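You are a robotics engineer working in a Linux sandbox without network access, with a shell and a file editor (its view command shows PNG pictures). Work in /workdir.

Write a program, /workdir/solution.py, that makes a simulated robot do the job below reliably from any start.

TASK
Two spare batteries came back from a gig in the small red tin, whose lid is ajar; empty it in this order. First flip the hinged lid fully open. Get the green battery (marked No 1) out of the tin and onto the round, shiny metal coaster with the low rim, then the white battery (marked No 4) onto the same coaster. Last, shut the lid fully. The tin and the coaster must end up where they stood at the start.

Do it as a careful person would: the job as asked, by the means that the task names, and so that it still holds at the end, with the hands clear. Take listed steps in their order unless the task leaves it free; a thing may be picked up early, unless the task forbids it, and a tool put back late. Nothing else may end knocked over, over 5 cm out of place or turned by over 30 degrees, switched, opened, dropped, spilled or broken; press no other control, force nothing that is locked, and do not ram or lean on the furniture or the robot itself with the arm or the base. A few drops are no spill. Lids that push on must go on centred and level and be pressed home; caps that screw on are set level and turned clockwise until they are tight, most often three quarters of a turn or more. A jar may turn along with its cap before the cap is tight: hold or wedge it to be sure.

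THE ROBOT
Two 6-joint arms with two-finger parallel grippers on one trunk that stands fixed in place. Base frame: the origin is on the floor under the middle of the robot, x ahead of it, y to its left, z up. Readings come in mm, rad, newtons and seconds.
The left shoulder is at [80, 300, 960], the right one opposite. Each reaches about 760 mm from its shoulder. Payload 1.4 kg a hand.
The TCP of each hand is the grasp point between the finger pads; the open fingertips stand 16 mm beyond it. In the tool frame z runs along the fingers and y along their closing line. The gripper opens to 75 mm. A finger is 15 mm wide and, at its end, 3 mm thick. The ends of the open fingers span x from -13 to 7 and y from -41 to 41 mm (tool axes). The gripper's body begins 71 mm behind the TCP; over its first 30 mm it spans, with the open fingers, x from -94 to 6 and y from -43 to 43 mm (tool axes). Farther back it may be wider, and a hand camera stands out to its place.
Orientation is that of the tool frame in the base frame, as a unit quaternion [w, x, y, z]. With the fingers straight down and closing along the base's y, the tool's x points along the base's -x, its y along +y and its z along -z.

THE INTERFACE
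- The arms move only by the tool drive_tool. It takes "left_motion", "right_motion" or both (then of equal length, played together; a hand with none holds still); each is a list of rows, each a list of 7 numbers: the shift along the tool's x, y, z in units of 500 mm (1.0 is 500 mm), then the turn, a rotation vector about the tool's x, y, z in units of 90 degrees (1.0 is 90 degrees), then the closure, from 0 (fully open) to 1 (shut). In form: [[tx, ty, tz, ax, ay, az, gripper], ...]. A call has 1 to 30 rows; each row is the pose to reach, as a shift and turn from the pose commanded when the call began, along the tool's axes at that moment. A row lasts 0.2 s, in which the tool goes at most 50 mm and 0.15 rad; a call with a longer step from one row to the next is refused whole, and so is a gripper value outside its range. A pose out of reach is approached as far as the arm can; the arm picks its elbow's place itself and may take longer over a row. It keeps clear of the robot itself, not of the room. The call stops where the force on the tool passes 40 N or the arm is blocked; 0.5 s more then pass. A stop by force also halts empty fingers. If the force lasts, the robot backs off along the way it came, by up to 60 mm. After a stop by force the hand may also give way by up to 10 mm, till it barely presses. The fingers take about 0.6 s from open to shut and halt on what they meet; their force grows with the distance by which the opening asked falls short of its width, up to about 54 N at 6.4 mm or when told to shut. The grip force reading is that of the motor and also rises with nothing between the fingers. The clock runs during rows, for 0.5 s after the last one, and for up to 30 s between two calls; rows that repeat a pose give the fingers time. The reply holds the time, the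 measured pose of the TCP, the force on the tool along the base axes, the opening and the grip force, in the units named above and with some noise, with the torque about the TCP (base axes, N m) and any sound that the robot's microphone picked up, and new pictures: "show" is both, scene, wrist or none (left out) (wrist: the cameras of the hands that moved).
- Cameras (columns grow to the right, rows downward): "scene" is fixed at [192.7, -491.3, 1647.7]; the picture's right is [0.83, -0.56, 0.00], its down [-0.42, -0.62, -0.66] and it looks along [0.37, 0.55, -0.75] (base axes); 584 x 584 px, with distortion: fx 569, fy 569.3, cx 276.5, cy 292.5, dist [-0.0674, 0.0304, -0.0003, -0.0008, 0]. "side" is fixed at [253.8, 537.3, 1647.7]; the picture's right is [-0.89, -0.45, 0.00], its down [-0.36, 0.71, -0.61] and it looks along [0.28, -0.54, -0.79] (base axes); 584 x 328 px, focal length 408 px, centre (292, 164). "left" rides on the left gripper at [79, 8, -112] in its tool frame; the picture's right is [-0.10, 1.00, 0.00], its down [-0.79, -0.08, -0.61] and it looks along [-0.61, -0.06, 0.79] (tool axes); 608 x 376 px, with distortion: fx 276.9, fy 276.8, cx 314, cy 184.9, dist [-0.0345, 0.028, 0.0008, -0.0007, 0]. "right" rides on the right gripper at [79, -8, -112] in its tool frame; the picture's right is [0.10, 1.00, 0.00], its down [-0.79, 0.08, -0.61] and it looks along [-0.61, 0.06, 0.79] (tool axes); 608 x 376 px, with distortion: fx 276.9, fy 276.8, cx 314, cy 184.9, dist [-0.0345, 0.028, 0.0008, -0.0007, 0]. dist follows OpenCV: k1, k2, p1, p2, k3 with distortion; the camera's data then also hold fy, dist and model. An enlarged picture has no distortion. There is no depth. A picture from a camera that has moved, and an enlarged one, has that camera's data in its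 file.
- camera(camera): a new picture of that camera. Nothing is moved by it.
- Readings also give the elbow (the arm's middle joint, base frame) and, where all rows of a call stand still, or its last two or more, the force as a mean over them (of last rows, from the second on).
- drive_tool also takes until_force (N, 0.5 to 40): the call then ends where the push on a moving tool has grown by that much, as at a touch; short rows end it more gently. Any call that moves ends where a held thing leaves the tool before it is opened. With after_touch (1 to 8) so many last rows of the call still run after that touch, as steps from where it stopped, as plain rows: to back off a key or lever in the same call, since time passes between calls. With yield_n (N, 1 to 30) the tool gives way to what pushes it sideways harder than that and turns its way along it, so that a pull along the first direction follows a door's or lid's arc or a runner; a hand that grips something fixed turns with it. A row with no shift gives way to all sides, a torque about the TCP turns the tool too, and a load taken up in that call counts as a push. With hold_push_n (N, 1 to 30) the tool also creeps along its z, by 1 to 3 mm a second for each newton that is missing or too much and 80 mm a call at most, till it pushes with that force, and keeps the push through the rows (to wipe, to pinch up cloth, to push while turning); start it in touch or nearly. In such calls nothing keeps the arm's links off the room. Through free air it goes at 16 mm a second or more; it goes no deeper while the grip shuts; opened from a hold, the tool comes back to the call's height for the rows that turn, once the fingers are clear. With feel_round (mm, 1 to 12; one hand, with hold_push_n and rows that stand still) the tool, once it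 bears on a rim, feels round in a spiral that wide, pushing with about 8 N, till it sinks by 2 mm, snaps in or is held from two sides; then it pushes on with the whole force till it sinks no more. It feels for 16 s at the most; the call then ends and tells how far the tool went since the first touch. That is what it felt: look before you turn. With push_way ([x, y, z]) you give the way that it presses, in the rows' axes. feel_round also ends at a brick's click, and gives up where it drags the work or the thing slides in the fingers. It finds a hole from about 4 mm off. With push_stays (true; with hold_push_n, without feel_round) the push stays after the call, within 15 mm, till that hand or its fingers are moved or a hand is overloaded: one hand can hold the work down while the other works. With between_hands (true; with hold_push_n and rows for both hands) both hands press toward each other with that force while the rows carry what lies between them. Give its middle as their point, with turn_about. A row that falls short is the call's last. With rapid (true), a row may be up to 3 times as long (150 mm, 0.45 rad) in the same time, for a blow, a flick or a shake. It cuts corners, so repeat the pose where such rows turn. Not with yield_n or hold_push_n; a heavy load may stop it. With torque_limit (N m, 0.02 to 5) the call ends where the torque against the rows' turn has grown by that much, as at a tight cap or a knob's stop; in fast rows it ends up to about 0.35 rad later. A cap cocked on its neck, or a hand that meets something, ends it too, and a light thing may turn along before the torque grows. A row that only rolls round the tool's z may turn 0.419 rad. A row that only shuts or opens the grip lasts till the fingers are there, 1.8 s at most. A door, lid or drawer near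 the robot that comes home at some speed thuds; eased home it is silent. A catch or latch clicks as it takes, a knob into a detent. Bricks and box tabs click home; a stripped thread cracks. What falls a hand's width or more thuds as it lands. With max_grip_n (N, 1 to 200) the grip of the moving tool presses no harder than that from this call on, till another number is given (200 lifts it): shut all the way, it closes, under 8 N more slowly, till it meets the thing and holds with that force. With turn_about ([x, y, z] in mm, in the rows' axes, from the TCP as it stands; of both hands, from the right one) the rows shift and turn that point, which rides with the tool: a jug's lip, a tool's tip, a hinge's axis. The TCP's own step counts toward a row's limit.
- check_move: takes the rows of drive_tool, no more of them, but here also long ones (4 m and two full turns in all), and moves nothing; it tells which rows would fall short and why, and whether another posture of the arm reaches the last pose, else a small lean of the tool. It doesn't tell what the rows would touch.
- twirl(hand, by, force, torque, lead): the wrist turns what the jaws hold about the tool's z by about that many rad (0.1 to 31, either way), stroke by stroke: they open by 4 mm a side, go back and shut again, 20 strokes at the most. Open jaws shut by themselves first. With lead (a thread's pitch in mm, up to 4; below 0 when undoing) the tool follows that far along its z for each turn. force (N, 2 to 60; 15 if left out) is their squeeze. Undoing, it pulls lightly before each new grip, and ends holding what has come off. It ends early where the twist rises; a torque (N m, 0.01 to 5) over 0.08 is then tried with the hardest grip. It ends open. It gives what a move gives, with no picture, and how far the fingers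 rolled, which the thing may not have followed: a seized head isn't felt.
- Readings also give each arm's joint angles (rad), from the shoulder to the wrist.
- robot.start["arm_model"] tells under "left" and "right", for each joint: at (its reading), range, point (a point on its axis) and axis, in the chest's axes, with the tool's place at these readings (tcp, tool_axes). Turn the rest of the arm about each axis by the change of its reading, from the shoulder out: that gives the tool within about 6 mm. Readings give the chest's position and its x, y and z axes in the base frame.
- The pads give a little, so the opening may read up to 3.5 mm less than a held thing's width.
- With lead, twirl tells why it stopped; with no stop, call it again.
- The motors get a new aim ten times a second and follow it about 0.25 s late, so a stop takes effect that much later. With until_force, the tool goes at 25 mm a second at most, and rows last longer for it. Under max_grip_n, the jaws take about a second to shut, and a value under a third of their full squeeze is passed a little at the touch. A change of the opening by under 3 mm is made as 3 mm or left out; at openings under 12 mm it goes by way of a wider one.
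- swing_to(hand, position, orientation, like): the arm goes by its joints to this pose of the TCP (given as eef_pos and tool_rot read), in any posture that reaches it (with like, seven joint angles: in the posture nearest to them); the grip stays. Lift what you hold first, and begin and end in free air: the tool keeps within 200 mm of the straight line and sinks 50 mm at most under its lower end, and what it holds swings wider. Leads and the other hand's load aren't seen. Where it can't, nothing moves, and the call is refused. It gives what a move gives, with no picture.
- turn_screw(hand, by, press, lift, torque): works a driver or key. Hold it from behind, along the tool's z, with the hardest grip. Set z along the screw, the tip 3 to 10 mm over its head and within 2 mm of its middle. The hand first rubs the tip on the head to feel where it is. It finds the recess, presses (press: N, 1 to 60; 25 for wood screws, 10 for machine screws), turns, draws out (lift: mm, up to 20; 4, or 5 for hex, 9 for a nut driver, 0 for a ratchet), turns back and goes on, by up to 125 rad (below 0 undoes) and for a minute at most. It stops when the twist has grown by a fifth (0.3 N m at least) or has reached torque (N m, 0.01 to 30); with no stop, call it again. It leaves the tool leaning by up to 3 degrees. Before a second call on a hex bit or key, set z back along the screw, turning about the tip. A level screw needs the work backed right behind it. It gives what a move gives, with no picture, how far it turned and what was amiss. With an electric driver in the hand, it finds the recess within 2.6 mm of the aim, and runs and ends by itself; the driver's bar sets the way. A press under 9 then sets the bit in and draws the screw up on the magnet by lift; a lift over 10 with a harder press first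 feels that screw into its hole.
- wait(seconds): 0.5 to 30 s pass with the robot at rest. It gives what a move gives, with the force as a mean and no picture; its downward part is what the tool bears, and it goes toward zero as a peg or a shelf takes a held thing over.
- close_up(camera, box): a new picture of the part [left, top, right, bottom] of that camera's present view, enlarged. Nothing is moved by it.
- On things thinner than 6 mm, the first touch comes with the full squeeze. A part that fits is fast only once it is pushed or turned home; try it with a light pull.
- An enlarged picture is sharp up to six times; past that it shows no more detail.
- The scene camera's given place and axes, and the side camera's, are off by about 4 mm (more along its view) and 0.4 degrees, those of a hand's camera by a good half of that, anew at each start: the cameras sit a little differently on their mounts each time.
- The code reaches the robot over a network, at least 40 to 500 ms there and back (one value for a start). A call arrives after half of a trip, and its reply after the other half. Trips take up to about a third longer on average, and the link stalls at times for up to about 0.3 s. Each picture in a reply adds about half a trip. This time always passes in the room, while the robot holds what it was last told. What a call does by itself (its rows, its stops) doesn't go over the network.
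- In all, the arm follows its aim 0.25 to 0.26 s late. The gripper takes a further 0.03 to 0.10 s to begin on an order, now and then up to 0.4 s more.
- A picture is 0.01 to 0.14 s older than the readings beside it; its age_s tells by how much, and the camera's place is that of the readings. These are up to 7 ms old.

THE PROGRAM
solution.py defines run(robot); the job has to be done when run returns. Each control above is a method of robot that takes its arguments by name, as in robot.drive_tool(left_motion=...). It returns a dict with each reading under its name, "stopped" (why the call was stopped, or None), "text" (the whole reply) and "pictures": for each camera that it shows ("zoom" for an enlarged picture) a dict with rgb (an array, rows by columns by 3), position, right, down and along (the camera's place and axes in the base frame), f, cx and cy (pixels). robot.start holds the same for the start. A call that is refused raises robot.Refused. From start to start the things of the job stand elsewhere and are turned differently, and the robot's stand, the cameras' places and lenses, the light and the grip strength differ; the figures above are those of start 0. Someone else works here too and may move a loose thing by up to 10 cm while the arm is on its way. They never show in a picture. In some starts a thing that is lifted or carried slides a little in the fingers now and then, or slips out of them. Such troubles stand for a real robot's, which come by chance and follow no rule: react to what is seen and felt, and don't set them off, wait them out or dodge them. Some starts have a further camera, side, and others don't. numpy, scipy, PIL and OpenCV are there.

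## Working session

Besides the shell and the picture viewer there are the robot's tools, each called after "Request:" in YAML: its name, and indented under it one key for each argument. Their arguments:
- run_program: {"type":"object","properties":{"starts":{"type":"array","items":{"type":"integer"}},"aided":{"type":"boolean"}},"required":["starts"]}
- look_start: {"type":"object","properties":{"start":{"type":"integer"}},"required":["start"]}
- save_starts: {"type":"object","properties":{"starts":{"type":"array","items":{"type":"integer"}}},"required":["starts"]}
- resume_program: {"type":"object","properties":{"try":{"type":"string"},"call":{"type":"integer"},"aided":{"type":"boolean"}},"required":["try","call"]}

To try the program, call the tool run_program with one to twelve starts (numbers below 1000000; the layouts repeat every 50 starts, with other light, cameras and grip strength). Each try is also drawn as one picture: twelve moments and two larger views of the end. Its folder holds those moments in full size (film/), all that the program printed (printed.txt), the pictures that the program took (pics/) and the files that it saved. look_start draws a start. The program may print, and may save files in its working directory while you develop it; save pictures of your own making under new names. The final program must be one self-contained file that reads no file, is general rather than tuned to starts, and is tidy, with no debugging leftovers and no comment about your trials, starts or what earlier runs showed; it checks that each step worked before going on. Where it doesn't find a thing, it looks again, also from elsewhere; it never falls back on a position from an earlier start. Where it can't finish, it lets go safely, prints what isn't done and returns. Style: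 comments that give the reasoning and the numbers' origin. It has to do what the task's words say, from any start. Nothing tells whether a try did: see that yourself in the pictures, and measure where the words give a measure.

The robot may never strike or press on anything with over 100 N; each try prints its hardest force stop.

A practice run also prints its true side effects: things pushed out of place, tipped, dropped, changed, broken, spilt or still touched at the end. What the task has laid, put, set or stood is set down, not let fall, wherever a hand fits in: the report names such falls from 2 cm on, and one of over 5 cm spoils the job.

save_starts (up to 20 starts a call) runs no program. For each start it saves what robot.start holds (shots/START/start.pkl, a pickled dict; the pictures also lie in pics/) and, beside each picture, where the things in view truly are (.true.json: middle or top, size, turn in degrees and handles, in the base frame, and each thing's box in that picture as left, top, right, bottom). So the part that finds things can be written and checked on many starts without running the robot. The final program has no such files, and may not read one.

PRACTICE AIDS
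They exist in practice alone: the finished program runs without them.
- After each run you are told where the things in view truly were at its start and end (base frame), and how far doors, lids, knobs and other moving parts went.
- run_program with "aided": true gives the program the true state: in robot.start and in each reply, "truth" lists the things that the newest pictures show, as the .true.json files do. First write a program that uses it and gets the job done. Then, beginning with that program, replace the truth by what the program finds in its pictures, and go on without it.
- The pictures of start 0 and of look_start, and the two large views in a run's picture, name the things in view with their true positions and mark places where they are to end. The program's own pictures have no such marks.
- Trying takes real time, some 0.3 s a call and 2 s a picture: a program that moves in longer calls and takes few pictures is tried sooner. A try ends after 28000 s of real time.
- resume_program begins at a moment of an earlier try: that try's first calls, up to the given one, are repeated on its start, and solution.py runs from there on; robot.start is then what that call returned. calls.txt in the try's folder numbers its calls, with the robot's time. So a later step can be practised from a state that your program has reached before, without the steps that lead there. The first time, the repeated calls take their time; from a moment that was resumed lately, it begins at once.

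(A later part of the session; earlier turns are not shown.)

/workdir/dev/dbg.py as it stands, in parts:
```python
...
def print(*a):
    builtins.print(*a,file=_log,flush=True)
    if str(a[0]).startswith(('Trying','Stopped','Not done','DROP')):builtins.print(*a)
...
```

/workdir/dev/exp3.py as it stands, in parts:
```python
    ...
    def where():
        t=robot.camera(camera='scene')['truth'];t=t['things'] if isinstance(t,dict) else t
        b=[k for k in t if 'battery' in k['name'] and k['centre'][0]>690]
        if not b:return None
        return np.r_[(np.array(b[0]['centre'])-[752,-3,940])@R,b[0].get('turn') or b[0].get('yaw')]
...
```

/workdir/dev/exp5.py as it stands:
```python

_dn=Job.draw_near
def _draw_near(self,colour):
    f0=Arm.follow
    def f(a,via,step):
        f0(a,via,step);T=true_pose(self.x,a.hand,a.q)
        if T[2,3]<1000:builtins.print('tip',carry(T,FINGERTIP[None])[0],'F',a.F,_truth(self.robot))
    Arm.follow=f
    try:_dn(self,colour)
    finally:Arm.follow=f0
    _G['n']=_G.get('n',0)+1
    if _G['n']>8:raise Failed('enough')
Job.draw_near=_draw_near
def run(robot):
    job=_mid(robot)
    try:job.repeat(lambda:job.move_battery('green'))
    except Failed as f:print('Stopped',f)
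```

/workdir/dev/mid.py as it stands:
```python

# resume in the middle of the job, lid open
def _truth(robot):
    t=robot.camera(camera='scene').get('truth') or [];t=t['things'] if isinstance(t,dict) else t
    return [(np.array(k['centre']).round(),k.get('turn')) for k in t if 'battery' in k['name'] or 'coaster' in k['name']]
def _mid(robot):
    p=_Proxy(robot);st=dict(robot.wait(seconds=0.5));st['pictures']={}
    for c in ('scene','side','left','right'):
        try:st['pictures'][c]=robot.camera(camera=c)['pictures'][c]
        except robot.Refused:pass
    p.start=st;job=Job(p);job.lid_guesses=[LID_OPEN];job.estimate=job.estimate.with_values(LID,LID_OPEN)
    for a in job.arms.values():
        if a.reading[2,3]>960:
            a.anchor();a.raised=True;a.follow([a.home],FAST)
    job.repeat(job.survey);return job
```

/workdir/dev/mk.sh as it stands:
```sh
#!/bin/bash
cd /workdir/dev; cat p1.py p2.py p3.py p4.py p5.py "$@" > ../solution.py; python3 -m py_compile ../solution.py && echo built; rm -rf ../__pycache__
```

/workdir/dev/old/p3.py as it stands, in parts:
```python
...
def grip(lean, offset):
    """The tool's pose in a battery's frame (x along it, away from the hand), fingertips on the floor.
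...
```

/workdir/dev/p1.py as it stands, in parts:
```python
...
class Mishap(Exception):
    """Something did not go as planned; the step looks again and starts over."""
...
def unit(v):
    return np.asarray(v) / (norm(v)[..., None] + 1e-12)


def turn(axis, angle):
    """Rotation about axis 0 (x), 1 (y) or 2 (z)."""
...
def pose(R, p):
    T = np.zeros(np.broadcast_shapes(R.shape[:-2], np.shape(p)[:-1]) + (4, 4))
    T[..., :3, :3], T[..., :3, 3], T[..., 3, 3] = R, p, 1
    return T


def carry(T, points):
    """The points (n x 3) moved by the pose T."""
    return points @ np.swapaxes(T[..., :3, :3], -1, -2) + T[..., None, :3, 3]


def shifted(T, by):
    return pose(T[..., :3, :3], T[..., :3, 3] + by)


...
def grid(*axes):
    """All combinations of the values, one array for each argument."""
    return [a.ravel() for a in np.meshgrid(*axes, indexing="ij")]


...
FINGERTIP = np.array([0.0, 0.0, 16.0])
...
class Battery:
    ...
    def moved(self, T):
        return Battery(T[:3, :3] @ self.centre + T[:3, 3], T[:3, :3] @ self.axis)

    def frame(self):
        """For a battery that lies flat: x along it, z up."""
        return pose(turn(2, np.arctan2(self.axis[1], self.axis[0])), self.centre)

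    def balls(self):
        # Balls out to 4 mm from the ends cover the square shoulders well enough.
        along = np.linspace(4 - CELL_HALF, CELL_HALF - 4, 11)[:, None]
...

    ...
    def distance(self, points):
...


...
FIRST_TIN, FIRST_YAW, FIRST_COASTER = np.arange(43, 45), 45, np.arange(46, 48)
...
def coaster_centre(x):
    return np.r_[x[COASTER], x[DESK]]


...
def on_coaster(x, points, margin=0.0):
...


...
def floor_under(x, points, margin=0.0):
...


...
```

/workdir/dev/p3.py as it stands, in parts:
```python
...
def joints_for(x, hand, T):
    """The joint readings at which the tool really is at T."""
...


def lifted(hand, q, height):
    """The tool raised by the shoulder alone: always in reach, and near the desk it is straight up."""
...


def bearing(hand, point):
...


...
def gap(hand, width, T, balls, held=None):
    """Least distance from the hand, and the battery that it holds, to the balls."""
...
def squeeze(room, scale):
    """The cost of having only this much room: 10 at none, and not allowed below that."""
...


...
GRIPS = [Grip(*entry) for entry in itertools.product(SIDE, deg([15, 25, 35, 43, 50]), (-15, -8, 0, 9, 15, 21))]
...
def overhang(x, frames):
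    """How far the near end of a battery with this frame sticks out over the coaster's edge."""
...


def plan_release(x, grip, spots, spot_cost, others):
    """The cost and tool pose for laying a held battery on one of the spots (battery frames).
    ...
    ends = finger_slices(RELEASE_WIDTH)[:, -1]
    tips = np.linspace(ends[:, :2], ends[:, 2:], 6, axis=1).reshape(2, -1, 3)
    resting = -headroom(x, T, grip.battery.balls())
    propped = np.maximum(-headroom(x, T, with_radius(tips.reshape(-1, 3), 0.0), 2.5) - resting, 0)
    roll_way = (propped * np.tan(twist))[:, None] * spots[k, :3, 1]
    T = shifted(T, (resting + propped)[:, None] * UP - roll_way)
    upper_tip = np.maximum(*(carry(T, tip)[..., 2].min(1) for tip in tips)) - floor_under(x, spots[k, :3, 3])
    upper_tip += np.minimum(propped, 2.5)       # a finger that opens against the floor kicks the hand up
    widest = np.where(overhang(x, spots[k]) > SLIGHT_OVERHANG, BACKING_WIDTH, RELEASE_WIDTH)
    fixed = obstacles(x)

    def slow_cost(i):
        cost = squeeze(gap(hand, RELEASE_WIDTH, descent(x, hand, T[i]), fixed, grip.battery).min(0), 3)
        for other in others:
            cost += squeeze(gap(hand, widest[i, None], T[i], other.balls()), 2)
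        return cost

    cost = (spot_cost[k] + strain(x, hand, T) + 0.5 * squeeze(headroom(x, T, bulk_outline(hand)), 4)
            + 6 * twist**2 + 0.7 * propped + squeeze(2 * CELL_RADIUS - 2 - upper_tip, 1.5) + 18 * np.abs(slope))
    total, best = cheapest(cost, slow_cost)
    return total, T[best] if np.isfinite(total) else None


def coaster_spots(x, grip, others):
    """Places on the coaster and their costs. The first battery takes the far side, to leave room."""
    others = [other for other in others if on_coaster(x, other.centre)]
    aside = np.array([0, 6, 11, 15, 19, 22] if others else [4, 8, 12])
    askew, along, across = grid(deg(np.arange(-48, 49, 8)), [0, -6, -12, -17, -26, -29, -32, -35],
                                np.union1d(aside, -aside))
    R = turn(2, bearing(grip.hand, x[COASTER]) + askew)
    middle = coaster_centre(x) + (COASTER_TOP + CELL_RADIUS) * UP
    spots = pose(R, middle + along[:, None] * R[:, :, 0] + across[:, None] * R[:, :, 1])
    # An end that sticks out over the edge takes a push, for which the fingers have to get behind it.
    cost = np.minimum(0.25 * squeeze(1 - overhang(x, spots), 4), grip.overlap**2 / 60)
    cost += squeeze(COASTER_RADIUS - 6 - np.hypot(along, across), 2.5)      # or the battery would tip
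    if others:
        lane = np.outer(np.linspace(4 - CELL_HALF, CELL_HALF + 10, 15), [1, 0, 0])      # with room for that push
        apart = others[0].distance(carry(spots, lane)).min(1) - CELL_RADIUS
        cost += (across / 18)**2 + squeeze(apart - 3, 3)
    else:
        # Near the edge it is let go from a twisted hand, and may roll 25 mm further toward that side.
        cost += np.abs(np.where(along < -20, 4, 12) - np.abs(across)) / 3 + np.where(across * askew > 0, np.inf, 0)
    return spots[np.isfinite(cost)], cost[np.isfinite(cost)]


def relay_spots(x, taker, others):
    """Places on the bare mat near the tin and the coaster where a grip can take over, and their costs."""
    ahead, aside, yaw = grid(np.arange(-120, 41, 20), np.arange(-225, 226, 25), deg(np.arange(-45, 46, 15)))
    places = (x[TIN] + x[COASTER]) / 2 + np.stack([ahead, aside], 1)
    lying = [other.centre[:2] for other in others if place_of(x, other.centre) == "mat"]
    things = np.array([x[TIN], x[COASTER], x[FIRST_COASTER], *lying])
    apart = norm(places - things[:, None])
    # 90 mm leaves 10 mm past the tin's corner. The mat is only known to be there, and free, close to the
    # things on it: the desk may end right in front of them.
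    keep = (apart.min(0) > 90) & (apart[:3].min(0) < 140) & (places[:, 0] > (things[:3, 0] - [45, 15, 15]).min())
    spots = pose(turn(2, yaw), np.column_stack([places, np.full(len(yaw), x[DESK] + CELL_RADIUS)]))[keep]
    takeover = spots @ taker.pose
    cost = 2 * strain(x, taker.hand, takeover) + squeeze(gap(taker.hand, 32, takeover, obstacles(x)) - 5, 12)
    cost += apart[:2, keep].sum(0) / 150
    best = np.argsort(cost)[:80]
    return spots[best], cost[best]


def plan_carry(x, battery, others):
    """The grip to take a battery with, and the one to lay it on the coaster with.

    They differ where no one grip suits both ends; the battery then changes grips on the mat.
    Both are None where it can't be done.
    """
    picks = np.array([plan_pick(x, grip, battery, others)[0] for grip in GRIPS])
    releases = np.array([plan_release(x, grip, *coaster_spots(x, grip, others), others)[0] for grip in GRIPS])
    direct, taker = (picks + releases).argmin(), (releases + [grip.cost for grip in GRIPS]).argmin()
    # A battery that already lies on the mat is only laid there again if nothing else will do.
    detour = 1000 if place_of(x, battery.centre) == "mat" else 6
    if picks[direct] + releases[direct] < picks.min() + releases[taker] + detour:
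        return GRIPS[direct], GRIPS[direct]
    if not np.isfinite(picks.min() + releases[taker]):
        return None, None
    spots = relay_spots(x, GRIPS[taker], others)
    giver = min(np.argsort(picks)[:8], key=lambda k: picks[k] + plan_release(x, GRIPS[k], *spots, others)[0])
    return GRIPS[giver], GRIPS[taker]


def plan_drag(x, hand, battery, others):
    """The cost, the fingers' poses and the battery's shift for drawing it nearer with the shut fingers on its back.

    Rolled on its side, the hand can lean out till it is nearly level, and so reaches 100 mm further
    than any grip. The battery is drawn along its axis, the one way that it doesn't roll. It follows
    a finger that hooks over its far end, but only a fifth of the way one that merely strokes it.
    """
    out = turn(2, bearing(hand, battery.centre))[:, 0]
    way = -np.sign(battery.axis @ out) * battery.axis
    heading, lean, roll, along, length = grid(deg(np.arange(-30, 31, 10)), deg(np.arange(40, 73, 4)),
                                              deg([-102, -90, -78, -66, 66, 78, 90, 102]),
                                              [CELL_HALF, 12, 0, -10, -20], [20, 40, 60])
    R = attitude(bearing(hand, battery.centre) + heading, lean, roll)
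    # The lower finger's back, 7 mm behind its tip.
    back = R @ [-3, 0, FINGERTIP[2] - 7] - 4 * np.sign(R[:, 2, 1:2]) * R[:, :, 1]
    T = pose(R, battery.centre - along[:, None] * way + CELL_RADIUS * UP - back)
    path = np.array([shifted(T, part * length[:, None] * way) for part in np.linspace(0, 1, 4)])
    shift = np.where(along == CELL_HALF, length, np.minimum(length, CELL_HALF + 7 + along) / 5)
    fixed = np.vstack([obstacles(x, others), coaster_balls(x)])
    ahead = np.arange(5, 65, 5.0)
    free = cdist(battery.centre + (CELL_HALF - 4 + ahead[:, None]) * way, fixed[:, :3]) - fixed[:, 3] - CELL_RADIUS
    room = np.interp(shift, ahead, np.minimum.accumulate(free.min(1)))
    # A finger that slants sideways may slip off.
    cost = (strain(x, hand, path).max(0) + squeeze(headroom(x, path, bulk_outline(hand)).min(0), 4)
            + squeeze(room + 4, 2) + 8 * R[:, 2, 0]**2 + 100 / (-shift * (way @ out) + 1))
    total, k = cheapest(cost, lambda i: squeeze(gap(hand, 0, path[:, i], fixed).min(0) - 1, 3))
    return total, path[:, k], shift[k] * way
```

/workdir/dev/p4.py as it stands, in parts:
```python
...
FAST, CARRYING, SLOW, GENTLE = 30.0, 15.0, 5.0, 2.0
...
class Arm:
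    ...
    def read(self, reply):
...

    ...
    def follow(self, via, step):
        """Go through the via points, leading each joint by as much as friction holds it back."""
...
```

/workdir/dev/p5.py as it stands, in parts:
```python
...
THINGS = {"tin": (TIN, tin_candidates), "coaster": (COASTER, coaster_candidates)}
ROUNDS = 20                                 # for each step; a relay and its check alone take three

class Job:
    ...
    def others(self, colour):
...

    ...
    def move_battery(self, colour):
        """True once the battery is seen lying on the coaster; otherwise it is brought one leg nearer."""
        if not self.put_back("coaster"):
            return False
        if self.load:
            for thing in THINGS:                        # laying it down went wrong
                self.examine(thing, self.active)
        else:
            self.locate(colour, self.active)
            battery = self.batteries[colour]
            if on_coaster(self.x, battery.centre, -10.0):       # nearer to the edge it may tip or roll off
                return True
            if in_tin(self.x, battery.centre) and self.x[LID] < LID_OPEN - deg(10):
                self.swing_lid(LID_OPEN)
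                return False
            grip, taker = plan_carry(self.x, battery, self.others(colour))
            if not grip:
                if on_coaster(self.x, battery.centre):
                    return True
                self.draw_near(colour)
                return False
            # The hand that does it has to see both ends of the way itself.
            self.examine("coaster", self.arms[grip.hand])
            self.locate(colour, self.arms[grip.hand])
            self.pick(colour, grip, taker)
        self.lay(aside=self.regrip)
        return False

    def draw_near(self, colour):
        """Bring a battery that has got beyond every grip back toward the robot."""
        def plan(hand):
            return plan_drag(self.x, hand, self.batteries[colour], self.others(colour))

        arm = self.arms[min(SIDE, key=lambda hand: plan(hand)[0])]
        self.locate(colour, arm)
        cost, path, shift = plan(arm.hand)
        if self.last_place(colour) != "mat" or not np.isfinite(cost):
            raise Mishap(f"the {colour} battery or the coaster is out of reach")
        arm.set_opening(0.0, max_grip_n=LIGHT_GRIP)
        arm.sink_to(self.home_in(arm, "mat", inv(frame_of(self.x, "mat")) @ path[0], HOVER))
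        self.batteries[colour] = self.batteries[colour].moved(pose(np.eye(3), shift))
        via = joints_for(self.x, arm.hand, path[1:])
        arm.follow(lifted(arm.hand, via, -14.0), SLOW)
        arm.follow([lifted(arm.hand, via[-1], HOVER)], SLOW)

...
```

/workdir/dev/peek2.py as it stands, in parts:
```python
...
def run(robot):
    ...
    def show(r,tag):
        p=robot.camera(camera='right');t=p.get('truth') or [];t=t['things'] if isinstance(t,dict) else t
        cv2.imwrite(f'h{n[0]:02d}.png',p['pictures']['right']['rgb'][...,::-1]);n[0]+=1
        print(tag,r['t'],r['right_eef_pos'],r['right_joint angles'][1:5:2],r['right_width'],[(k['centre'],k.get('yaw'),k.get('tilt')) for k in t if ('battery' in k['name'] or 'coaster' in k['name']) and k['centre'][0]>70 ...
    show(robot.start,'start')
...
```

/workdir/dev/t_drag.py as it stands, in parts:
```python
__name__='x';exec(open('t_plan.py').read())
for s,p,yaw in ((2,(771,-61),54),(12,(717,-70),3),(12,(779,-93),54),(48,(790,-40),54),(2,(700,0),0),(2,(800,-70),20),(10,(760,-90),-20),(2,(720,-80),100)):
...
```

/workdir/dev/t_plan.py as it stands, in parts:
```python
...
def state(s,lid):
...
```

```bash
cd /workdir/dev && python3 - <<'E'
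s=open('p3.py').read()
s=s.replace('''    widest = np.where(overhang(x, spots[k])''','''    # If the hand bobs up as it opens, the battery gets away under that tip: 1 time in 15 by 20 to 30 mm.
    along, across, _ = ((spots[k, :3, 3] - coaster_centre(x))[:, None] @ spots[k, :3, :3])[:, 0].T
    runway = np.sqrt(np.maximum(COASTER_RADIUS**2 - along**2, 0)) - np.sign(twist) * across
    runway[~on_coaster(x, spots[k, :3, 3])] = np.inf
    widest = np.where(overhang(x, spots[k])''')
s=s.replace('''            + 6 * twist**2 + 0.7 * propped +''','''            + twist**2 * (6 + 8 * squeeze(runway, 12)) + 0.7 * propped +''')
open('p3.py','w').write(s)
E
cat > t_two.py <<'E'
__name__='x';exec(open('t_plan.py').read())
def gname(g):
    k=GRIPS.index(g)%30;return '%s%d/%d'%(g.hand[0],(15,25,35,43,50)[k//6],(-15,-8,0,9,15,21)[k%6])
def push_gap(x,g,T,oth):
    laid=g.battery.moved(T).frame();way,push=laid[:3,0],min(overhang(x,laid)+5,g.overlap+4)
    end=np.r_[(laid[:3,3]-CELL_HALF*way)[:2],x[DESK]+15]
    touching=shifted(T,np.minimum(end-carry(T,NOSE)[0],[np.inf,np.inf,0]))
    P=shifted(touching,np.outer([-6,push],way))
    return (min(gap(g.hand,0,P,o.balls()).min() for o in oth) if oth else 99),joints_for(x,g.hand,P[1])[2]
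def best(x,oth,only=None):
    out=[]
    for g in GRIPS:
        if g.overlap>30 and only is not None:continue
        S,C=coaster_spots(x,g,oth) if only is None else spots_for(x,g,only,oth)
        c,T=plan_release(x,g,S,C,oth);out.append((c+g.cost,g,T))
    c,g,T=min(out,key=lambda o:o[0])
    if T is None:return None,'NONE'
    nb=g.battery.moved(T);B=T@inv(g.pose);tw=np.arcsin(B[2,1])
    fall=nb.centre[2]-floor_under(x,nb.centre)-7;nb.centre[2]-=fall;nb.axis=unit(nb.axis*[1,1,0])
    side=unit(np.cross(UP,nb.axis));nb.centre+=fall*np.tan(tw)*side
    d=nb.centre-coaster_centre(x);ask=np.degrees(np.arctan2(nb.axis[1],nb.axis[0])-bearing(g.hand,x[COASTER]))
    sg=-np.sign(tw) or 1;room=np.sqrt(43**2-(d@nb.axis)**2)+sg*d@side
    s=f'{gname(g)} c{c:.1f} ({d@nb.axis:.0f},{sg*d@side:.0f}) R{room:.0f} a{ask:.0f} t{np.degrees(tw):.0f} f{fall:.1f} e{joints_for(x,g.hand,T)[2]:.2f}'
    oh=overhang(x,nb.frame())
    if oh>2:
        s+=' push gap %.0f e%.2f'%push_gap(x,g,T,oth);nb.centre+=min(oh+5,g.overlap+4)*0.9*nb.axis
    return nb,s
def spots_for(x,grip,ac,others):
    # across counts toward the lower finger's side, i.e. with the sign of askew
    askew,along,across=grid(deg(np.arange(-48,49,8)),[0,-6,-12,-17,-20,-23,-26,-29,-32,-35],np.array(ac,float))
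    across=across*np.where(askew<0,-1,1)
    R=turn(2,bearing(grip.hand,x[COASTER])+askew);middle=coaster_centre(x)+(COASTER_TOP+CELL_RADIUS)*UP
    spots=pose(R,middle+along[:,None]*R[:,:,0]+across[:,None]*R[:,:,1])
    cost=np.minimum(0.25*squeeze(1-overhang(x,spots),4),grip.overlap**2/60)
    cost+=squeeze(COASTER_RADIUS-6-np.hypot(along,across),2.5)
    if others:
        lane=np.outer(np.linspace(4-CELL_HALF,CELL_HALF+10,15),[1,0,0])
        apart=others[0].distance(carry(spots,lane)).min(1)-CELL_RADIUS
        cost+=(across/18)**2+squeeze(apart-3,3)
    return spots[np.isfinite(cost)],cost[np.isfinite(cost)]
if __name__=='x' and len(sys.argv)>1:
  for s in map(int,sys.argv[1:]):
    x,_=state(s,114);print(s,x[COASTER].round())
    for ac in (-12,-4,2,8,16,20,24,27):
        nb,o=best(x,[],[ac]);print('  ',ac,o,'||',nb and best(x,[nb],np.arange(-16,29,2))[1],flush=True)
E
time python3 t_two.py 2 48 26 0
```

```text
2 [760.  -3.]
   -12 r50/21 c23.9 (-29,-12) R19 a24 t-40 f2.1 e0.59 push gap 99 e0.50 || r50/21 c13.1 (-23,20) R56 a32 t-40 f0.0 e0.63 push gap 13 e0.61
   -4 r50/21 c17.4 (-32,-4) R24 a24 t-35 f0.4 e0.54 push gap 99 e0.42 || r50/21 c15.2 (-20,24) R62 a24 t-45 f0.0 e0.63 push gap 12 e0.63
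   2 r50/21 c14.1 (-29,2) R34 a32 t-40 f0.0 e0.54 push gap 99 e0.45 || r50/21 c16.8 (-17,28) R67 a32 t-45 f0.0 e0.76 push gap 10 e0.76
   8 r50/21 c12.4 (-29,8) R40 a32 t-40 f0.0 e0.61 push gap 99 e0.53 || r50/21 c22.8 (-17,28) R67 a24 t-45 f0.0 e0.59 push gap 9 e0.61
   16 r50/21 c11.4 (-26,16) R50 a32 t-40 f0.0 e0.64 push gap 99 e0.59 || r50/21 c22.1 (-32,-6) R22 a32 t-40 f0.4 e0.69 push gap 9 e0.61
   20 r50/21 c11.2 (-23,20) R56 a40 t-40 f0.0 e0.64 push gap 99 e0.61 || r50/21 c19.9 (-32,-2) R26 a40 t-40 f0.4 e0.64 push gap 10 e0.56
   24 r50/21 c11.2 (-20,24) R62 a40 t-40 f0.0 e0.64 push gap 99 e0.63 || r50/21 c17.7 (-32,-0) R28 a40 t-40 f0.4 e0.67 push gap 13 e0.59
   27 r50/21 c11.5 (-17,27) R66 a40 t-40 f0.0 e0.64 push gap 99 e0.64 || r50/21 c15.8 (-29,3) R35 a40 t-40 f0.7 e0.67 push gap 12 e0.62
48 [767.   9.]
   -12 r50/21 c30.4 (-32,-12) R16 a32 t-45 f1.2 e0.59 push gap 99 e0.49 || r50/21 c14.4 (-23,18) R54 a32 t-45 f0.0 e0.57 push gap 15 e0.56
   -4 r50/21 c20.6 (-32,-4) R24 a32 t-45 f0.4 e0.67 push gap 99 e0.59 || r50/21 c15.7 (-20,24) R62 a32 t-45 f0.0 e0.58 push gap 12 e0.57
   2 r50/21 c17.3 (-32,2) R30 a32 t-40 f0.4 e0.55 push gap 99 e0.43 || r50/21 c18.1 (-17,28) R67 a32 t-45 f0.0 e0.56 push gap 10 e0.56
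   8 r50/21 c14.6 (-29,8) R40 a32 t-45 f0.0 e0.58 push gap 99 e0.48 || r50/21 c25.2 (-20,28) R66 a32 t-45 f0.0 e0.62 push gap 5 e0.57
   16 r50/21 c13.1 (-26,16) R50 a40 t-45 f0.0 e0.63 push gap 99 e0.57 || r50/21 c25.9 (-32,-4) R24 a40 t-45 f0.4 e0.61 push gap 7 e0.51
   20 r50/21 c12.7 (-23,20) R56 a40 t-45 f0.0 e0.64 push gap 99 e0.60 || r50/21 c22.2 (-32,-2) R26 a40 t-45 f0.4 e0.63 push gap 9 e0.54
   24 r50/21 c12.8 (-20,24) R62 a40 t-45 f0.0 e0.64 push gap 99 e0.63 || r50/21 c19.9 (-32,-0) R28 a40 t-45 f0.4 e0.66 push gap 12 e0.58
   27 r50/21 c13.1 (-17,27) R66 a40 t-45 f0.0 e0.63 push gap 99 e0.63 || r50/21 c18.7 (-32,4) R33 a40 t-45 f0.0 e0.56 push gap 13 e0.44
26 [ 780. -130.]
   -12 r50/21 c14.8 (-29,-12) R20 a16 t-26 f0.4 e0.56 push gap 99 e0.46 || r50/21 c11.7 (-20,22) R60 a24 t-35 f0.0 e0.71 push gap 15 e0.72
   -4 r50/21 c12.0 (-29,-4) R27 a24 t-26 f0.7 e0.61 push gap 99 e0.55 || r50/21 c12.6 (-20,24) R62 a24 t-35 f0.0 e0.72 push gap 14 e0.72
   2 r50/21 c10.7 (-29,2) R34 a24 t-31 f0.0 e0.61 push gap 99 e0.55 || r50/21 c15.6 (-17,26) R65 a16 t-40 f0.0 e0.58 push gap 13 e0.63
   8 r50/21 c9.9 (-26,8) R42 a32 t-31 f0.0 e0.60 push gap 99 e0.59 || r50/21 c21.5 (-17,28) R67 a24 t-40 f0.0 e0.81 push gap 10 e0.82
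   16 r50/21 c9.2 (-23,16) R52 a32 t-31 f0.0 e0.64 push gap 99 e0.64 || r50/21 c16.8 (-29,-10) R21 a32 t-31 f0.7 e0.65 push gap 12 e0.58
   20 r50/21 c9.2 (-20,20) R58 a32 t-31 f0.0 e0.63 push gap 99 e0.66 || r50/21 c14.6 (-29,-6) R25 a32 t-31 f0.7 e0.69 push gap 13 e0.64
   24 r50/21 c9.3 (-17,24) R63 a32 t-31 f0.0 e0.62 push gap 99 e0.66 || r50/21 c13.1 (-29,-2) R29 a32 t-31 f0.7 e0.72 push gap 15 e0.68
   27 r50/21 c9.9 (-17,27) R66 a32 t-31 f0.0 e0.65 push gap 99 e0.67 || r50/21 c11.8 (-29,2) R34 a32 t-35 f0.0 e0.73 push gap 14 e0.69
0 [734. -16.]
   -12 r50/21 c12.7 (-29,-12) R20 a16 t-20 f0.4 e0.58 push gap 99 e0.50 || r50/21 c10.6 (-26,16) R50 a16 t-31 f0.0 e0.68 push gap 15 e0.65
   -4 r50/21 c10.6 (-29,-4) R28 a16 t-20 f0.7 e0.62 push gap 99 e0.57 || r50/21 c12.8 (-20,24) R62 a16 t-35 f0.0 e0.68 push gap 14 e0.69
   2 r50/21 c9.8 (-29,2) R34 a24 t-26 f0.0 e0.60 push gap 99 e0.55 || r50/21 c14.4 (-17,26) R65 a16 t-35 f0.0 e0.64 push gap 14 e0.68
   8 r50/21 c8.9 (-26,8) R42 a32 t-31 f0.0 e0.74 push gap 99 e0.74 || r50/21 c20.4 (-17,28) R67 a16 t-35 f0.0 e0.64 push gap 14 e0.66
   16 r50/21 c8.5 (-23,16) R52 a32 t-31 f0.0 e0.77 push gap 99 e0.78 || r50/21 c15.4 (-29,-10) R22 a32 t-31 f0.0 e0.61 push gap 12 e0.54
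   20 r50/21 c8.5 (-20,20) R58 a32 t-31 f0.0 e0.76 push gap 99 e0.79 || r50/21 c13.1 (-29,-6) R26 a32 t-31 f0.0 e0.66 push gap 13 e0.60
   24 r50/21 c8.6 (-17,24) R63 a32 t-31 f0.0 e0.76 push gap 99 e0.79 || r50/21 c11.5 (-29,-2) R30 a32 t-31 f0.0 e0.70 push gap 14 e0.65
   27 r50/21 c9.3 (-17,27) R66 a32 t-31 f0.0 e0.78 push gap 99 e0.79 || r50/21 c10.8 (-29,0) R32 a32 t-31 f0.0 e0.71 push gap 16 e0.67
real	0m36.228s
user	0m33.135s
sys	0m3.195s
```

```bash
cd /workdir/dev && python3 - <<'E'
s=open('p3.py').read()
old=s[s.index('def coaster_spots'):s.index('def relay_spots')]
new='''def coaster_spots(x, grip, others):
    """Places on the coaster and their costs."""
    others = [other for other in others if on_coaster(x, other.centre)]
    aside = np.array([0, 6, 11, 15, 19, 22, 25, 28] if others else [0, 3, 8, 12])
    askew, along, across = grid(deg(np.arange(-48, 49, 8)), [0, -6, -12, -17, -21, -26, -29, -32, -35],
                                np.union1d(aside, -aside))
    R = turn(2, bearing(grip.hand, x[COASTER]) + askew)
    middle = coaster_centre(x) + (COASTER_TOP + CELL_RADIUS) * UP
    spots = pose(R, middle + along[:, None] * R[:, :, 0] + across[:, None] * R[:, :, 1])
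    # An end that sticks out over the edge takes a push, for which the fingers have to get behind it.
    cost = np.minimum(0.25 * squeeze(1 - overhang(x, spots), 4), grip.overlap**2 / 60)
    cost += squeeze(COASTER_RADIUS - 6 - np.hypot(along, across), 2.5)      # or the battery would tip
    if others:
        lane = np.outer(np.linspace(4 - CELL_HALF, CELL_HALF + 10, 15), [1, 0, 0])      # with room for that push
        apart = others[0].distance(carry(spots, lane)).min(1) - CELL_RADIUS
        cost += (across / 18)**2 + squeeze(apart - 3, 3)
    else:
        # The first battery leaves the side that is nearer to the arm for the second one, as far as it can.
        nearer = np.where(askew == 0, -np.abs(across), across * np.sign(askew))
        cost += np.where(nearer > 3, np.inf, (nearer + 12) / 3.5)
    return spots[np.isfinite(cost)], cost[np.isfinite(cost)]


'''
s=s.replace(old,new)
open('p3.py','w').write(s)
E
cat > t_pair.py <<'E'
import sys
a=sys.argv[1:];sys.argv=sys.argv[:1];exec(open('t_two.py').read())
for s in map(int,a):
    x,_=state(s,114);t=time.time();nb,o=best(x,[]);print(s,o,'||',nb and best(x,[nb])[1],'%.1fs'%(time.time()-t),flush=True)
E
python3 t_pair.py 0 1 2 3 7 10 12 13 21 26 35 44 46 48 49 25 41 11 20 5
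```

```text
0 r50/21 c12.6 (-29,-8) R24 a16 t-20 f0.7 e0.60 push gap 99 e0.54 || r50/21 c11.6 (-21,22) R60 a16 t-35 f0.0 e0.69 push gap 16 e0.71 4.1s
1 r50/21 c17.2 (-29,3) R35 a32 t-40 f0.0 e0.61 push gap 99 e0.55 || r50/21 c17.0 (-17,28) R67 a24 t-45 f0.0 e0.65 push gap 14 e0.66 2.4s
2 r50/21 c18.0 (-29,3) R35 a32 t-40 f0.0 e0.55 push gap 99 e0.47 || r50/21 c17.4 (-17,28) R67 a32 t-45 f0.0 e0.76 push gap 9 e0.76 2.6s
3 r50/21 c10.6 (-29,-12) R20 a8 t-12 f0.4 e0.62 push gap 99 e0.55 || r50/21 c10.9 (-26,15) R49 a8 t-20 f0.7 e0.70 push gap 15 e0.68 4.3s
7 r50/21 c12.1 (-29,-8) R24 a16 t-20 f0.7 e0.66 push gap 99 e0.60 || r50/21 c11.2 (-21,22) R60 a16 t-31 f0.0 e0.66 push gap 16 e0.68 4.2s
10 r50/21 c12.5 (-29,-8) R24 a16 t-20 f0.7 e0.60 push gap 99 e0.54 || r50/21 c11.6 (-21,22) R60 a16 t-35 f0.0 e0.70 push gap 16 e0.71 3.4s
12 r50/21 c16.6 (-29,3) R35 a32 t-40 f0.0 e0.70 push gap 99 e0.64 || r50/21 c16.2 (-17,28) R67 a24 t-40 f0.0 e0.59 push gap 14 e0.61 2.8s
13 l50/15 c7.6 (-12,-12) R29 a16 t-12 f3.1 e0.67 || l50/21 c9.7 (-26,15) R49 a16 t0 f0.0 e0.69 push gap 16 e0.68 9.2s
21 r50/21 c14.5 (-29,-3) R28 a24 t-26 f0.7 e0.60 push gap 99 e0.54 || r50/21 c13.1 (-17,25) R64 a24 t-35 f0.0 e0.66 push gap 14 e0.70 3.0s
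26 r50/21 c14.3 (-29,-8) R23 a16 t-26 f0.7 e0.58 push gap 99 e0.51 || r50/21 c12.7 (-26,19) R53 a16 t-35 f0.0 e0.63 push gap 14 e0.57 3.0s
35 r50/21 c19.2 (-29,3) R35 a32 t-40 f0.0 e0.49 push gap 99 e0.42 || r50/21 c17.5 (-17,28) R67 a32 t-45 f0.0 e0.73 push gap 9 e0.73 2.6s
44 r50/21 c9.6 (-26,-12) R22 a0 t0 f0.7 e0.58 push gap 99 e0.58 || r50/21 c11.6 (-26,15) R49 a0 t-12 f0.7 e0.57 push gap 16 e0.55 4.1s
46 r50/21 c17.1 (-29,3) R35 a32 t-40 f0.0 e0.62 push gap 99 e0.55 || r50/21 c16.9 (-17,28) R67 a24 t-45 f0.0 e0.66 push gap 14 e0.66 2.1s
48 r50/21 c21.2 (-32,3) R31 a32 t-40 f0.4 e0.56 push gap 99 e0.45 || r50/21 c18.7 (-17,28) R67 a32 t-45 f0.0 e0.56 push gap 9 e0.56 2.5s
49 r50/21 c8.1 (-12,-12) R29 a0 t0 f1.1 e0.52 || r50/21 c9.8 (-12,15) R56 a0 t0 f1.1 e0.51 5.0s
25 r50/9 c4.5 (-12,-12) R29 a0 t0 f1.1 e0.66 || r50/21 c6.2 (-12,15) R56 a0 t0 f0.0 e0.64 5.1s
41 l50/15 c3.3 (-12,-12) R29 a0 t0 f0.0 e0.69 || l50/15 c5.6 (-6,22) R65 a8 t0 f0.0 e0.61 7.2s
11 r50/9 c2.5 (-12,-12) R29 a0 t0 f0.0 e0.71 || r50/15 c4.2 (-6,19) R62 a0 t0 f0.0 e0.71 8.1s
20 r50/0 c1.0 (0,-12) R31 a0 t0 f0.0 e1.05 || r50/0 c2.4 (0,19) R62 a0 t0 f0.0 e1.05 10.7s
5 r35/0 c0.5 (0,-12) R31 a0 t0 f0.0 e0.80 || r35/0 c1.9 (0,19) R62 a0 t0 f0.0 e0.80 15.8s
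```

```bash
cd /workdir/dev && python3 - <<'E'
s=open('p3.py').read()
s=s.replace('''    They differ where no one grip suits both ends; the battery then changes grips on the mat.
    Both are None where it can't be done.
    """''','''    They differ where no one grip suits both ends; the battery then changes grips on the mat.
    The first is None where the battery can't be taken, and both where the coaster can't be reached.
    """''')
s=s.replace('''    if not np.isfinite(picks.min() + releases[taker]):
        return None, None
''','''    if not np.isfinite(picks.min() + releases[taker]):
        return None, GRIPS[taker] if np.isfinite(releases[taker]) else None
''')
s=s.replace('''    room = np.interp(shift, ahead, np.minimum.accumulate(free.min(1)))
''','''    room = np.interp(shift, ahead, np.minimum.accumulate(free.min(1)))
    room[battery.centre[0] + shift * way[0] < x[FIRST_TIN][0] - 70] = -np.inf       # the desk may end soon after that
''')
open('p3.py','w').write(s)
s=open('p5.py').read()
s=s.replace('''                if on_coaster(self.x, battery.centre):
                    return True
                self.draw_near(colour)
''','''                if on_coaster(self.x, battery.centre):
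                    return True
                if not taker:
                    raise Mishap("the coaster is out of reach")
                self.draw_near(colour)
''')
s=s.replace('''raise Mishap(f"the {colour} battery or the coaster is out of reach")''','''raise Mishap(f"the {colour} battery is out of reach")''')
open('p5.py','w').write(s)
s=open('exp5.py').read()
s=s.replace("if T[2,3]<1000:builtins.print('tip',carry(T,FINGERTIP[None])[0],'F',a.F,_truth(self.robot))","if T[2,3]<962:builtins.print('tip',carry(T,FINGERTIP[None])[0],'F',a.F,_truth(self.robot)[0])")
open('exp5.py','w').write(s)
s=open('mid.py').read()
s=s.replace("k.get('turn')","k.get('yaw')");open('mid.py','w').write(s)
E
./mk.sh dbg.py mid.py exp5.py; sed -n 100,118p ../runs/060_start712/calls.txt | paste - - -
```

```text
built
100 196.6 s drive_tool	101 197.9 s drive_tool	102 199.6 s wait
103 200.9 s drive_tool	104 206.0 s drive_tool	105 208.5 s drive_tool
106 210.4 s drive_tool	107 214.7 s drive_tool	108 217.6 s drive_tool
109 219.6 s drive_tool	110 223.5 s drive_tool	111 223.7 s close_up
112 226.8 s drive_tool	113 227.0 s close_up	114 227.8 s camera
115 228.1 s close_up	116 231.8 s drive_tool	117 232.1 s close_up
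118 232.4 s close_up		
```

Request:
resume_program:
  try: "060_start712"
  call: 109
  aided: true

```text
start 712: the program ran to its end; ended at 631 s after 209 calls; force stops 0; side effects: none; picture: runs/077_start712/film.png
truly, at the start (base frame, mm): pick tin lid middle [621.0, 101.0, 971.0], turned to 29.6 degrees (shut 0.0, open 115.0); rechargeable battery middle [608.0, 110.0, 942.0], turned -90.0 degrees; metal coaster middle [752.0, -3.0, 937.0], turned 90.0 degrees; rechargeable battery middle [633.0, 90.0, 942.0], turned -90.0 degrees; clear key middle [620.0, 369.0, 946.0], slid to -0.0 (shut 0.0, open 2.0); keypad full stop key middle [620.0, 388.0, 946.0], slid to -0.0 (shut 0.0, open 2.0); keypad zero key middle [620.0, 416.0, 946.0], slid to -0.0 (shut 0.0, open 2.0); keypad enter key middle [640.0, 369.0, 947.0], slid to -0.0 (shut 0.0, open 2.0); keypad three key middle [640.0, 388.0, 947.0], slid to -0.0 (shut 0.0, open 2.0); keypad two key middle [640.0, 406.0, 947.0], slid to -0.0 (shut 0.0, open 2.0); right arrow key middle [620.0, 449.0, 946.0], slid to -0.0 (shut 0.0, open 2.0); keypad equals key middle [661.0, 369.0, 948.0], slid to -0.0 (shut 0.0, open 2.0); keypad one key middle [640.0, 425.0, 947.0], slid to -0.0 (shut 0.0, open 2.0); keypad six key middle [661.0, 388.0, 948.0], slid to -0.0 (shut 0.0, open 2.0); down arrow key middle [620.0, 468.0, 946.0], slid to -0.0 (shut 0.0, open 2.0); keypad five key middle [661.0, 406.0, 948.0], slid to -0.0 (shut 0.0, open 2.0)
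truly, at the end (base frame, mm): pick tin lid middle [650.0, 136.0, 986.0], turned to 115.0 degrees (shut 0.0, open 115.0); rechargeable battery middle [681.0, -77.0, 940.0], turned 106.0 degrees; metal coaster middle [752.0, -3.0, 937.0], turned 90.0 degrees; rechargeable battery middle [633.0, 89.0, 942.0], turned -90.0 degrees; clear key middle [620.0, 369.0, 946.0], slid to -0.0 (shut 0.0, open 2.0); pick tin middle [620.0, 100.0, 943.0], turned -40.0 degrees; keypad full stop key middle [620.0, 388.0, 946.0], slid to -0.0 (shut 0.0, open 2.0); desk mat middle [682.0, 113.0, 932.0], turned -90.0 degrees; keypad enter key middle [640.0, 369.0, 947.0], slid to -0.0 (shut 0.0, open 2.0); keypad zero key middle [620.0, 416.0, 946.0], slid to -0.0 (shut 0.0, open 2.0); keypad three key middle [640.0, 388.0, 947.0], slid to -0.0 (shut 0.0, open 2.0); keypad two key middle [640.0, 406.0, 947.0], slid to -0.0 (shut 0.0, open 2.0); mouse pad middle [685.0, -301.0, 934.0], turned -90.0 degrees; keypad equals key middle [661.0, 369.0, 948.0], slid to -0.0 (shut 0.0, open 2.0); right arrow key middle [620.0, 449.0, 946.0], slid to -0.0 (shut 0.0, open 2.0); keypad one key middle [640.0, 425.0, 947.0], slid to -0.0 (shut 0.0, open 2.0)
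truly, parts that move: pick tin lid turns from 0 (shut) to 115 (open) degrees: 29.6 at the start, 29.6 to 115 on the way, 115 at the end; clear key slides from 0 (shut) to 2 (open) mm: -0 at the start, -0 to -0 on the way, -0 at the end; keypad full stop key slides from 0 (shut) to 2 (open) mm: -0 at the start, -0 to -0 on the way, -0 at the end; keypad zero key slides from 0 (shut) to 2 (open) mm: -0 at the start, -0 to -0 on the way, -0 at the end; keypad enter key slides from 0 (shut) to 2 (open) mm: -0 at the start, -0 to -0 on the way, -0 at the end; keypad three key slides from 0 (shut) to 2 (open) mm: -0 at the start, -0 to -0 on the way, -0 at the end; keypad two key slides from 0 (shut) to 2 (open) mm: -0 at the start, -0 to -0 on the way, -0 at the end; right arrow key slides from 0 (shut) to 2 (open) mm: -0 at the start, -0 to -0 on the way, -0 at the end
tip [782.3 -96.7 951.9] F [4.2, 1.1, 2.9] (array([779., -93., 940.]), 118.0)
tip [ 749.3 -115.9  938.3] F [8.0, 3.2, -0.8] (array([778., -94., 940.]), 118.0)
tip [ 748.7 -117.1  942.4] F [7.7, 3.9, -0.3] (array([776., -94., 940.]), 118.0)
tip [780.9 -99.2 954.3] F [-6.5, -2.1, 1.2] (array([776., -94., 940.]), 118.0)
tip [ 747.  -116.   941.6] F [7.4, 3.1, 0.1] (array([772., -96., 940.]), 118.0)
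tip [ 776.4 -100.7  953.5] F [0.3, 0.6, 2.2] (array([772., -96., 940.]), 118.0)
tip [ 742.5 -117.5  940.7] F [7.3, 2.6, 0.2] (array([768., -97., 940.]), 119.0)
tip [783.4 -96.1 954.8] F [10.2, 3.1, 1.0] (array([769., -96., 940.]), 118.0)
tip [ 750.3 -114.2  952.6] F [7.2, 2.3, 0.9] (array([763., -97., 940.]), 118.0)
tip [776.8 -96.3 954.2] F [-4.6, -1.5, 1.7] (array([764., -97., 940.]), 118.0)
tip [ 726.1 -122.2  941. ] F [7.6, 2.2, -1.2] (array([758., -97., 940.]), 117.0)
tip [772.5 -97.5 954.2] F [0.5, 0.5, 2.0] (array([758., -97., 940.]), 117.0)
tip [ 720.6 -122.8  940.8] F [6.0, 2.8, 0.3] (array([751., -98., 940.]), 116.0)
tip [787.2 -83.7 953.3] F [0.2, -0.7, 1.1] (array([751., -98., 940.]), 116.0)
tip [ 736.5 -108.3  952.3] F [6.7, 1.6, 0.4] (array([ 724., -103.,  940.]), 104.0)
tip [746.9 -61.7 947. ] F [-2.2, -1.2, 2.1] (array([709., -68., 940.]), 105.0)
tip [696.  -76.5 948.7] F [6.2, 2.4, 0.6] (array([681., -77., 940.]), 106.0)
Stopped enough
```

```bash
cd /workdir/dev && python3 - <<'E'
s=open('p5.py').read()
s=s.replace('''        arm.follow(lifted(arm.hand, via, -14.0), SLOW)
''','''        arm.follow(lifted(arm.hand, via, -14.0), SLOW)      # about 4 N, as the arm rides 6 mm high in drawing back
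''')
s=s.replace("Bring a battery that has got beyond every grip back toward the robot.","Draw a battery that has fallen or rolled beyond every grip back toward the robot.")
s=s.replace("ROUNDS = 20                                 # for each step; a relay and its check alone take three",
            "ROUNDS = 24                                 # for each step; a relay takes three, drawing a battery near up to ten")
open('p5.py','w').write(s)
E
grep -n "def plan_release" -A42 p3.py; awk 'length>120{print FILENAME": "FNR}' p1.py p2.py p3.py p4.py p5.py; ./mk.sh dbg.py inj6.py
```

```text
326:def plan_release(x, grip, spots, spot_cost, others):
327-    """The cost and tool pose for laying a held battery on one of the spots (battery frames).
328-
329-    Upright, the hand's camera meets the desk before the arm is at full stretch. Twisting the
330-    hand about the battery adds up to 70 mm of reach, but then the lower fingertip props the
331-    battery up, and let go it rolls till the upper fingertip stops it. Beyond about 25 degrees
332-    that one is too high, unless the fingers stay outside the coaster's edge and can go lower.
333-    """
334-    twists = deg([0, 12, 20, 26, 31, 35, 40, 45, 50])
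335-    k, twist, slope = grid(np.arange(len(spots)), np.r_[twists, -twists[1:]], deg([0, -3, -6]))
336-    hand, T = grip.hand, spots[k] @ pose(turn(1, slope) @ turn(0, twist), np.zeros(3)) @ grip.pose
337-    keep = np.isfinite(strain(x, hand, T))
338-    T, k, twist, slope = T[keep], k[keep], twist[keep], slope[keep]
339-    # The ends of the fingers; the coaster's edge may be 2.5 mm nearer to them than it seems.
340-    ends = finger_slices(RELEASE_WIDTH)[:, -1]
341-    tips = np.linspace(ends[:, :2], ends[:, 2:], 6, axis=1).reshape(2, -1, 3)
342-    resting = -headroom(x, T, grip.battery.balls())
343-    propped = np.maximum(-headroom(x, T, with_radius(tips.reshape(-1, 3), 0.0), 2.5) - resting, 0)
344-    roll_way = (propped * np.tan(twist))[:, None] * spots[k, :3, 1]
345-    T = shifted(T, (resting + propped)[:, None] * UP - roll_way)
346-    upper_tip = np.maximum(*(carry(T, tip)[..., 2].min(1) for tip in tips)) - floor_under(x, spots[k, :3, 3])
347-    upper_tip += np.minimum(propped, 2.5)       # a finger that opens against the floor kicks the hand up
348-    # If the hand bobs up as it opens, the battery gets away under that tip: 1 time in 15 by 20 to 30 mm.
349-    along, across, _ = ((spots[k, :3, 3] - coaster_centre(x))[:, None] @ spots[k, :3, :3])[:, 0].T
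350-    runway = np.sqrt(np.maximum(COASTER_RADIUS**2 - along**2, 0)) - np.sign(twist) * across
351-    runway[~on_coaster(x, spots[k, :3, 3])] = np.inf
352-    widest = np.where(overhang(x, spots[k]) > SLIGHT_OVERHANG, BACKING_WIDTH, RELEASE_WIDTH)
353-    fixed = obstacles(x)
354-
355-    def slow_cost(i):
356-        cost = squeeze(gap(hand, RELEASE_WIDTH, descent(x, hand, T[i]), fixed, grip.battery).min(0), 3)
357-        for other in others:
358-            cost += squeeze(gap(hand, widest[i, None], T[i], other.balls()), 2)
359-        return cost
360-
361-    cost = (spot_cost[k] + strain(x, hand, T) + 0.5 * squeeze(headroom(x, T, bulk_outline(hand)), 4)
362-            + twist**2 * (6 + 8 * squeeze(runway, 12)) + 0.7 * propped + squeeze(2 * CELL_RADIUS - 2 - upper_tip, 1.5) + 18 * np.abs(slope))
363-    total, best = cheapest(cost, slow_cost)
364-    return total, T[best] if np.isfinite(total) else None
365-
366-
367-def coaster_spots(x, grip, others):
368-    """Places on the coaster and their costs."""
p3.py: 362
built
```

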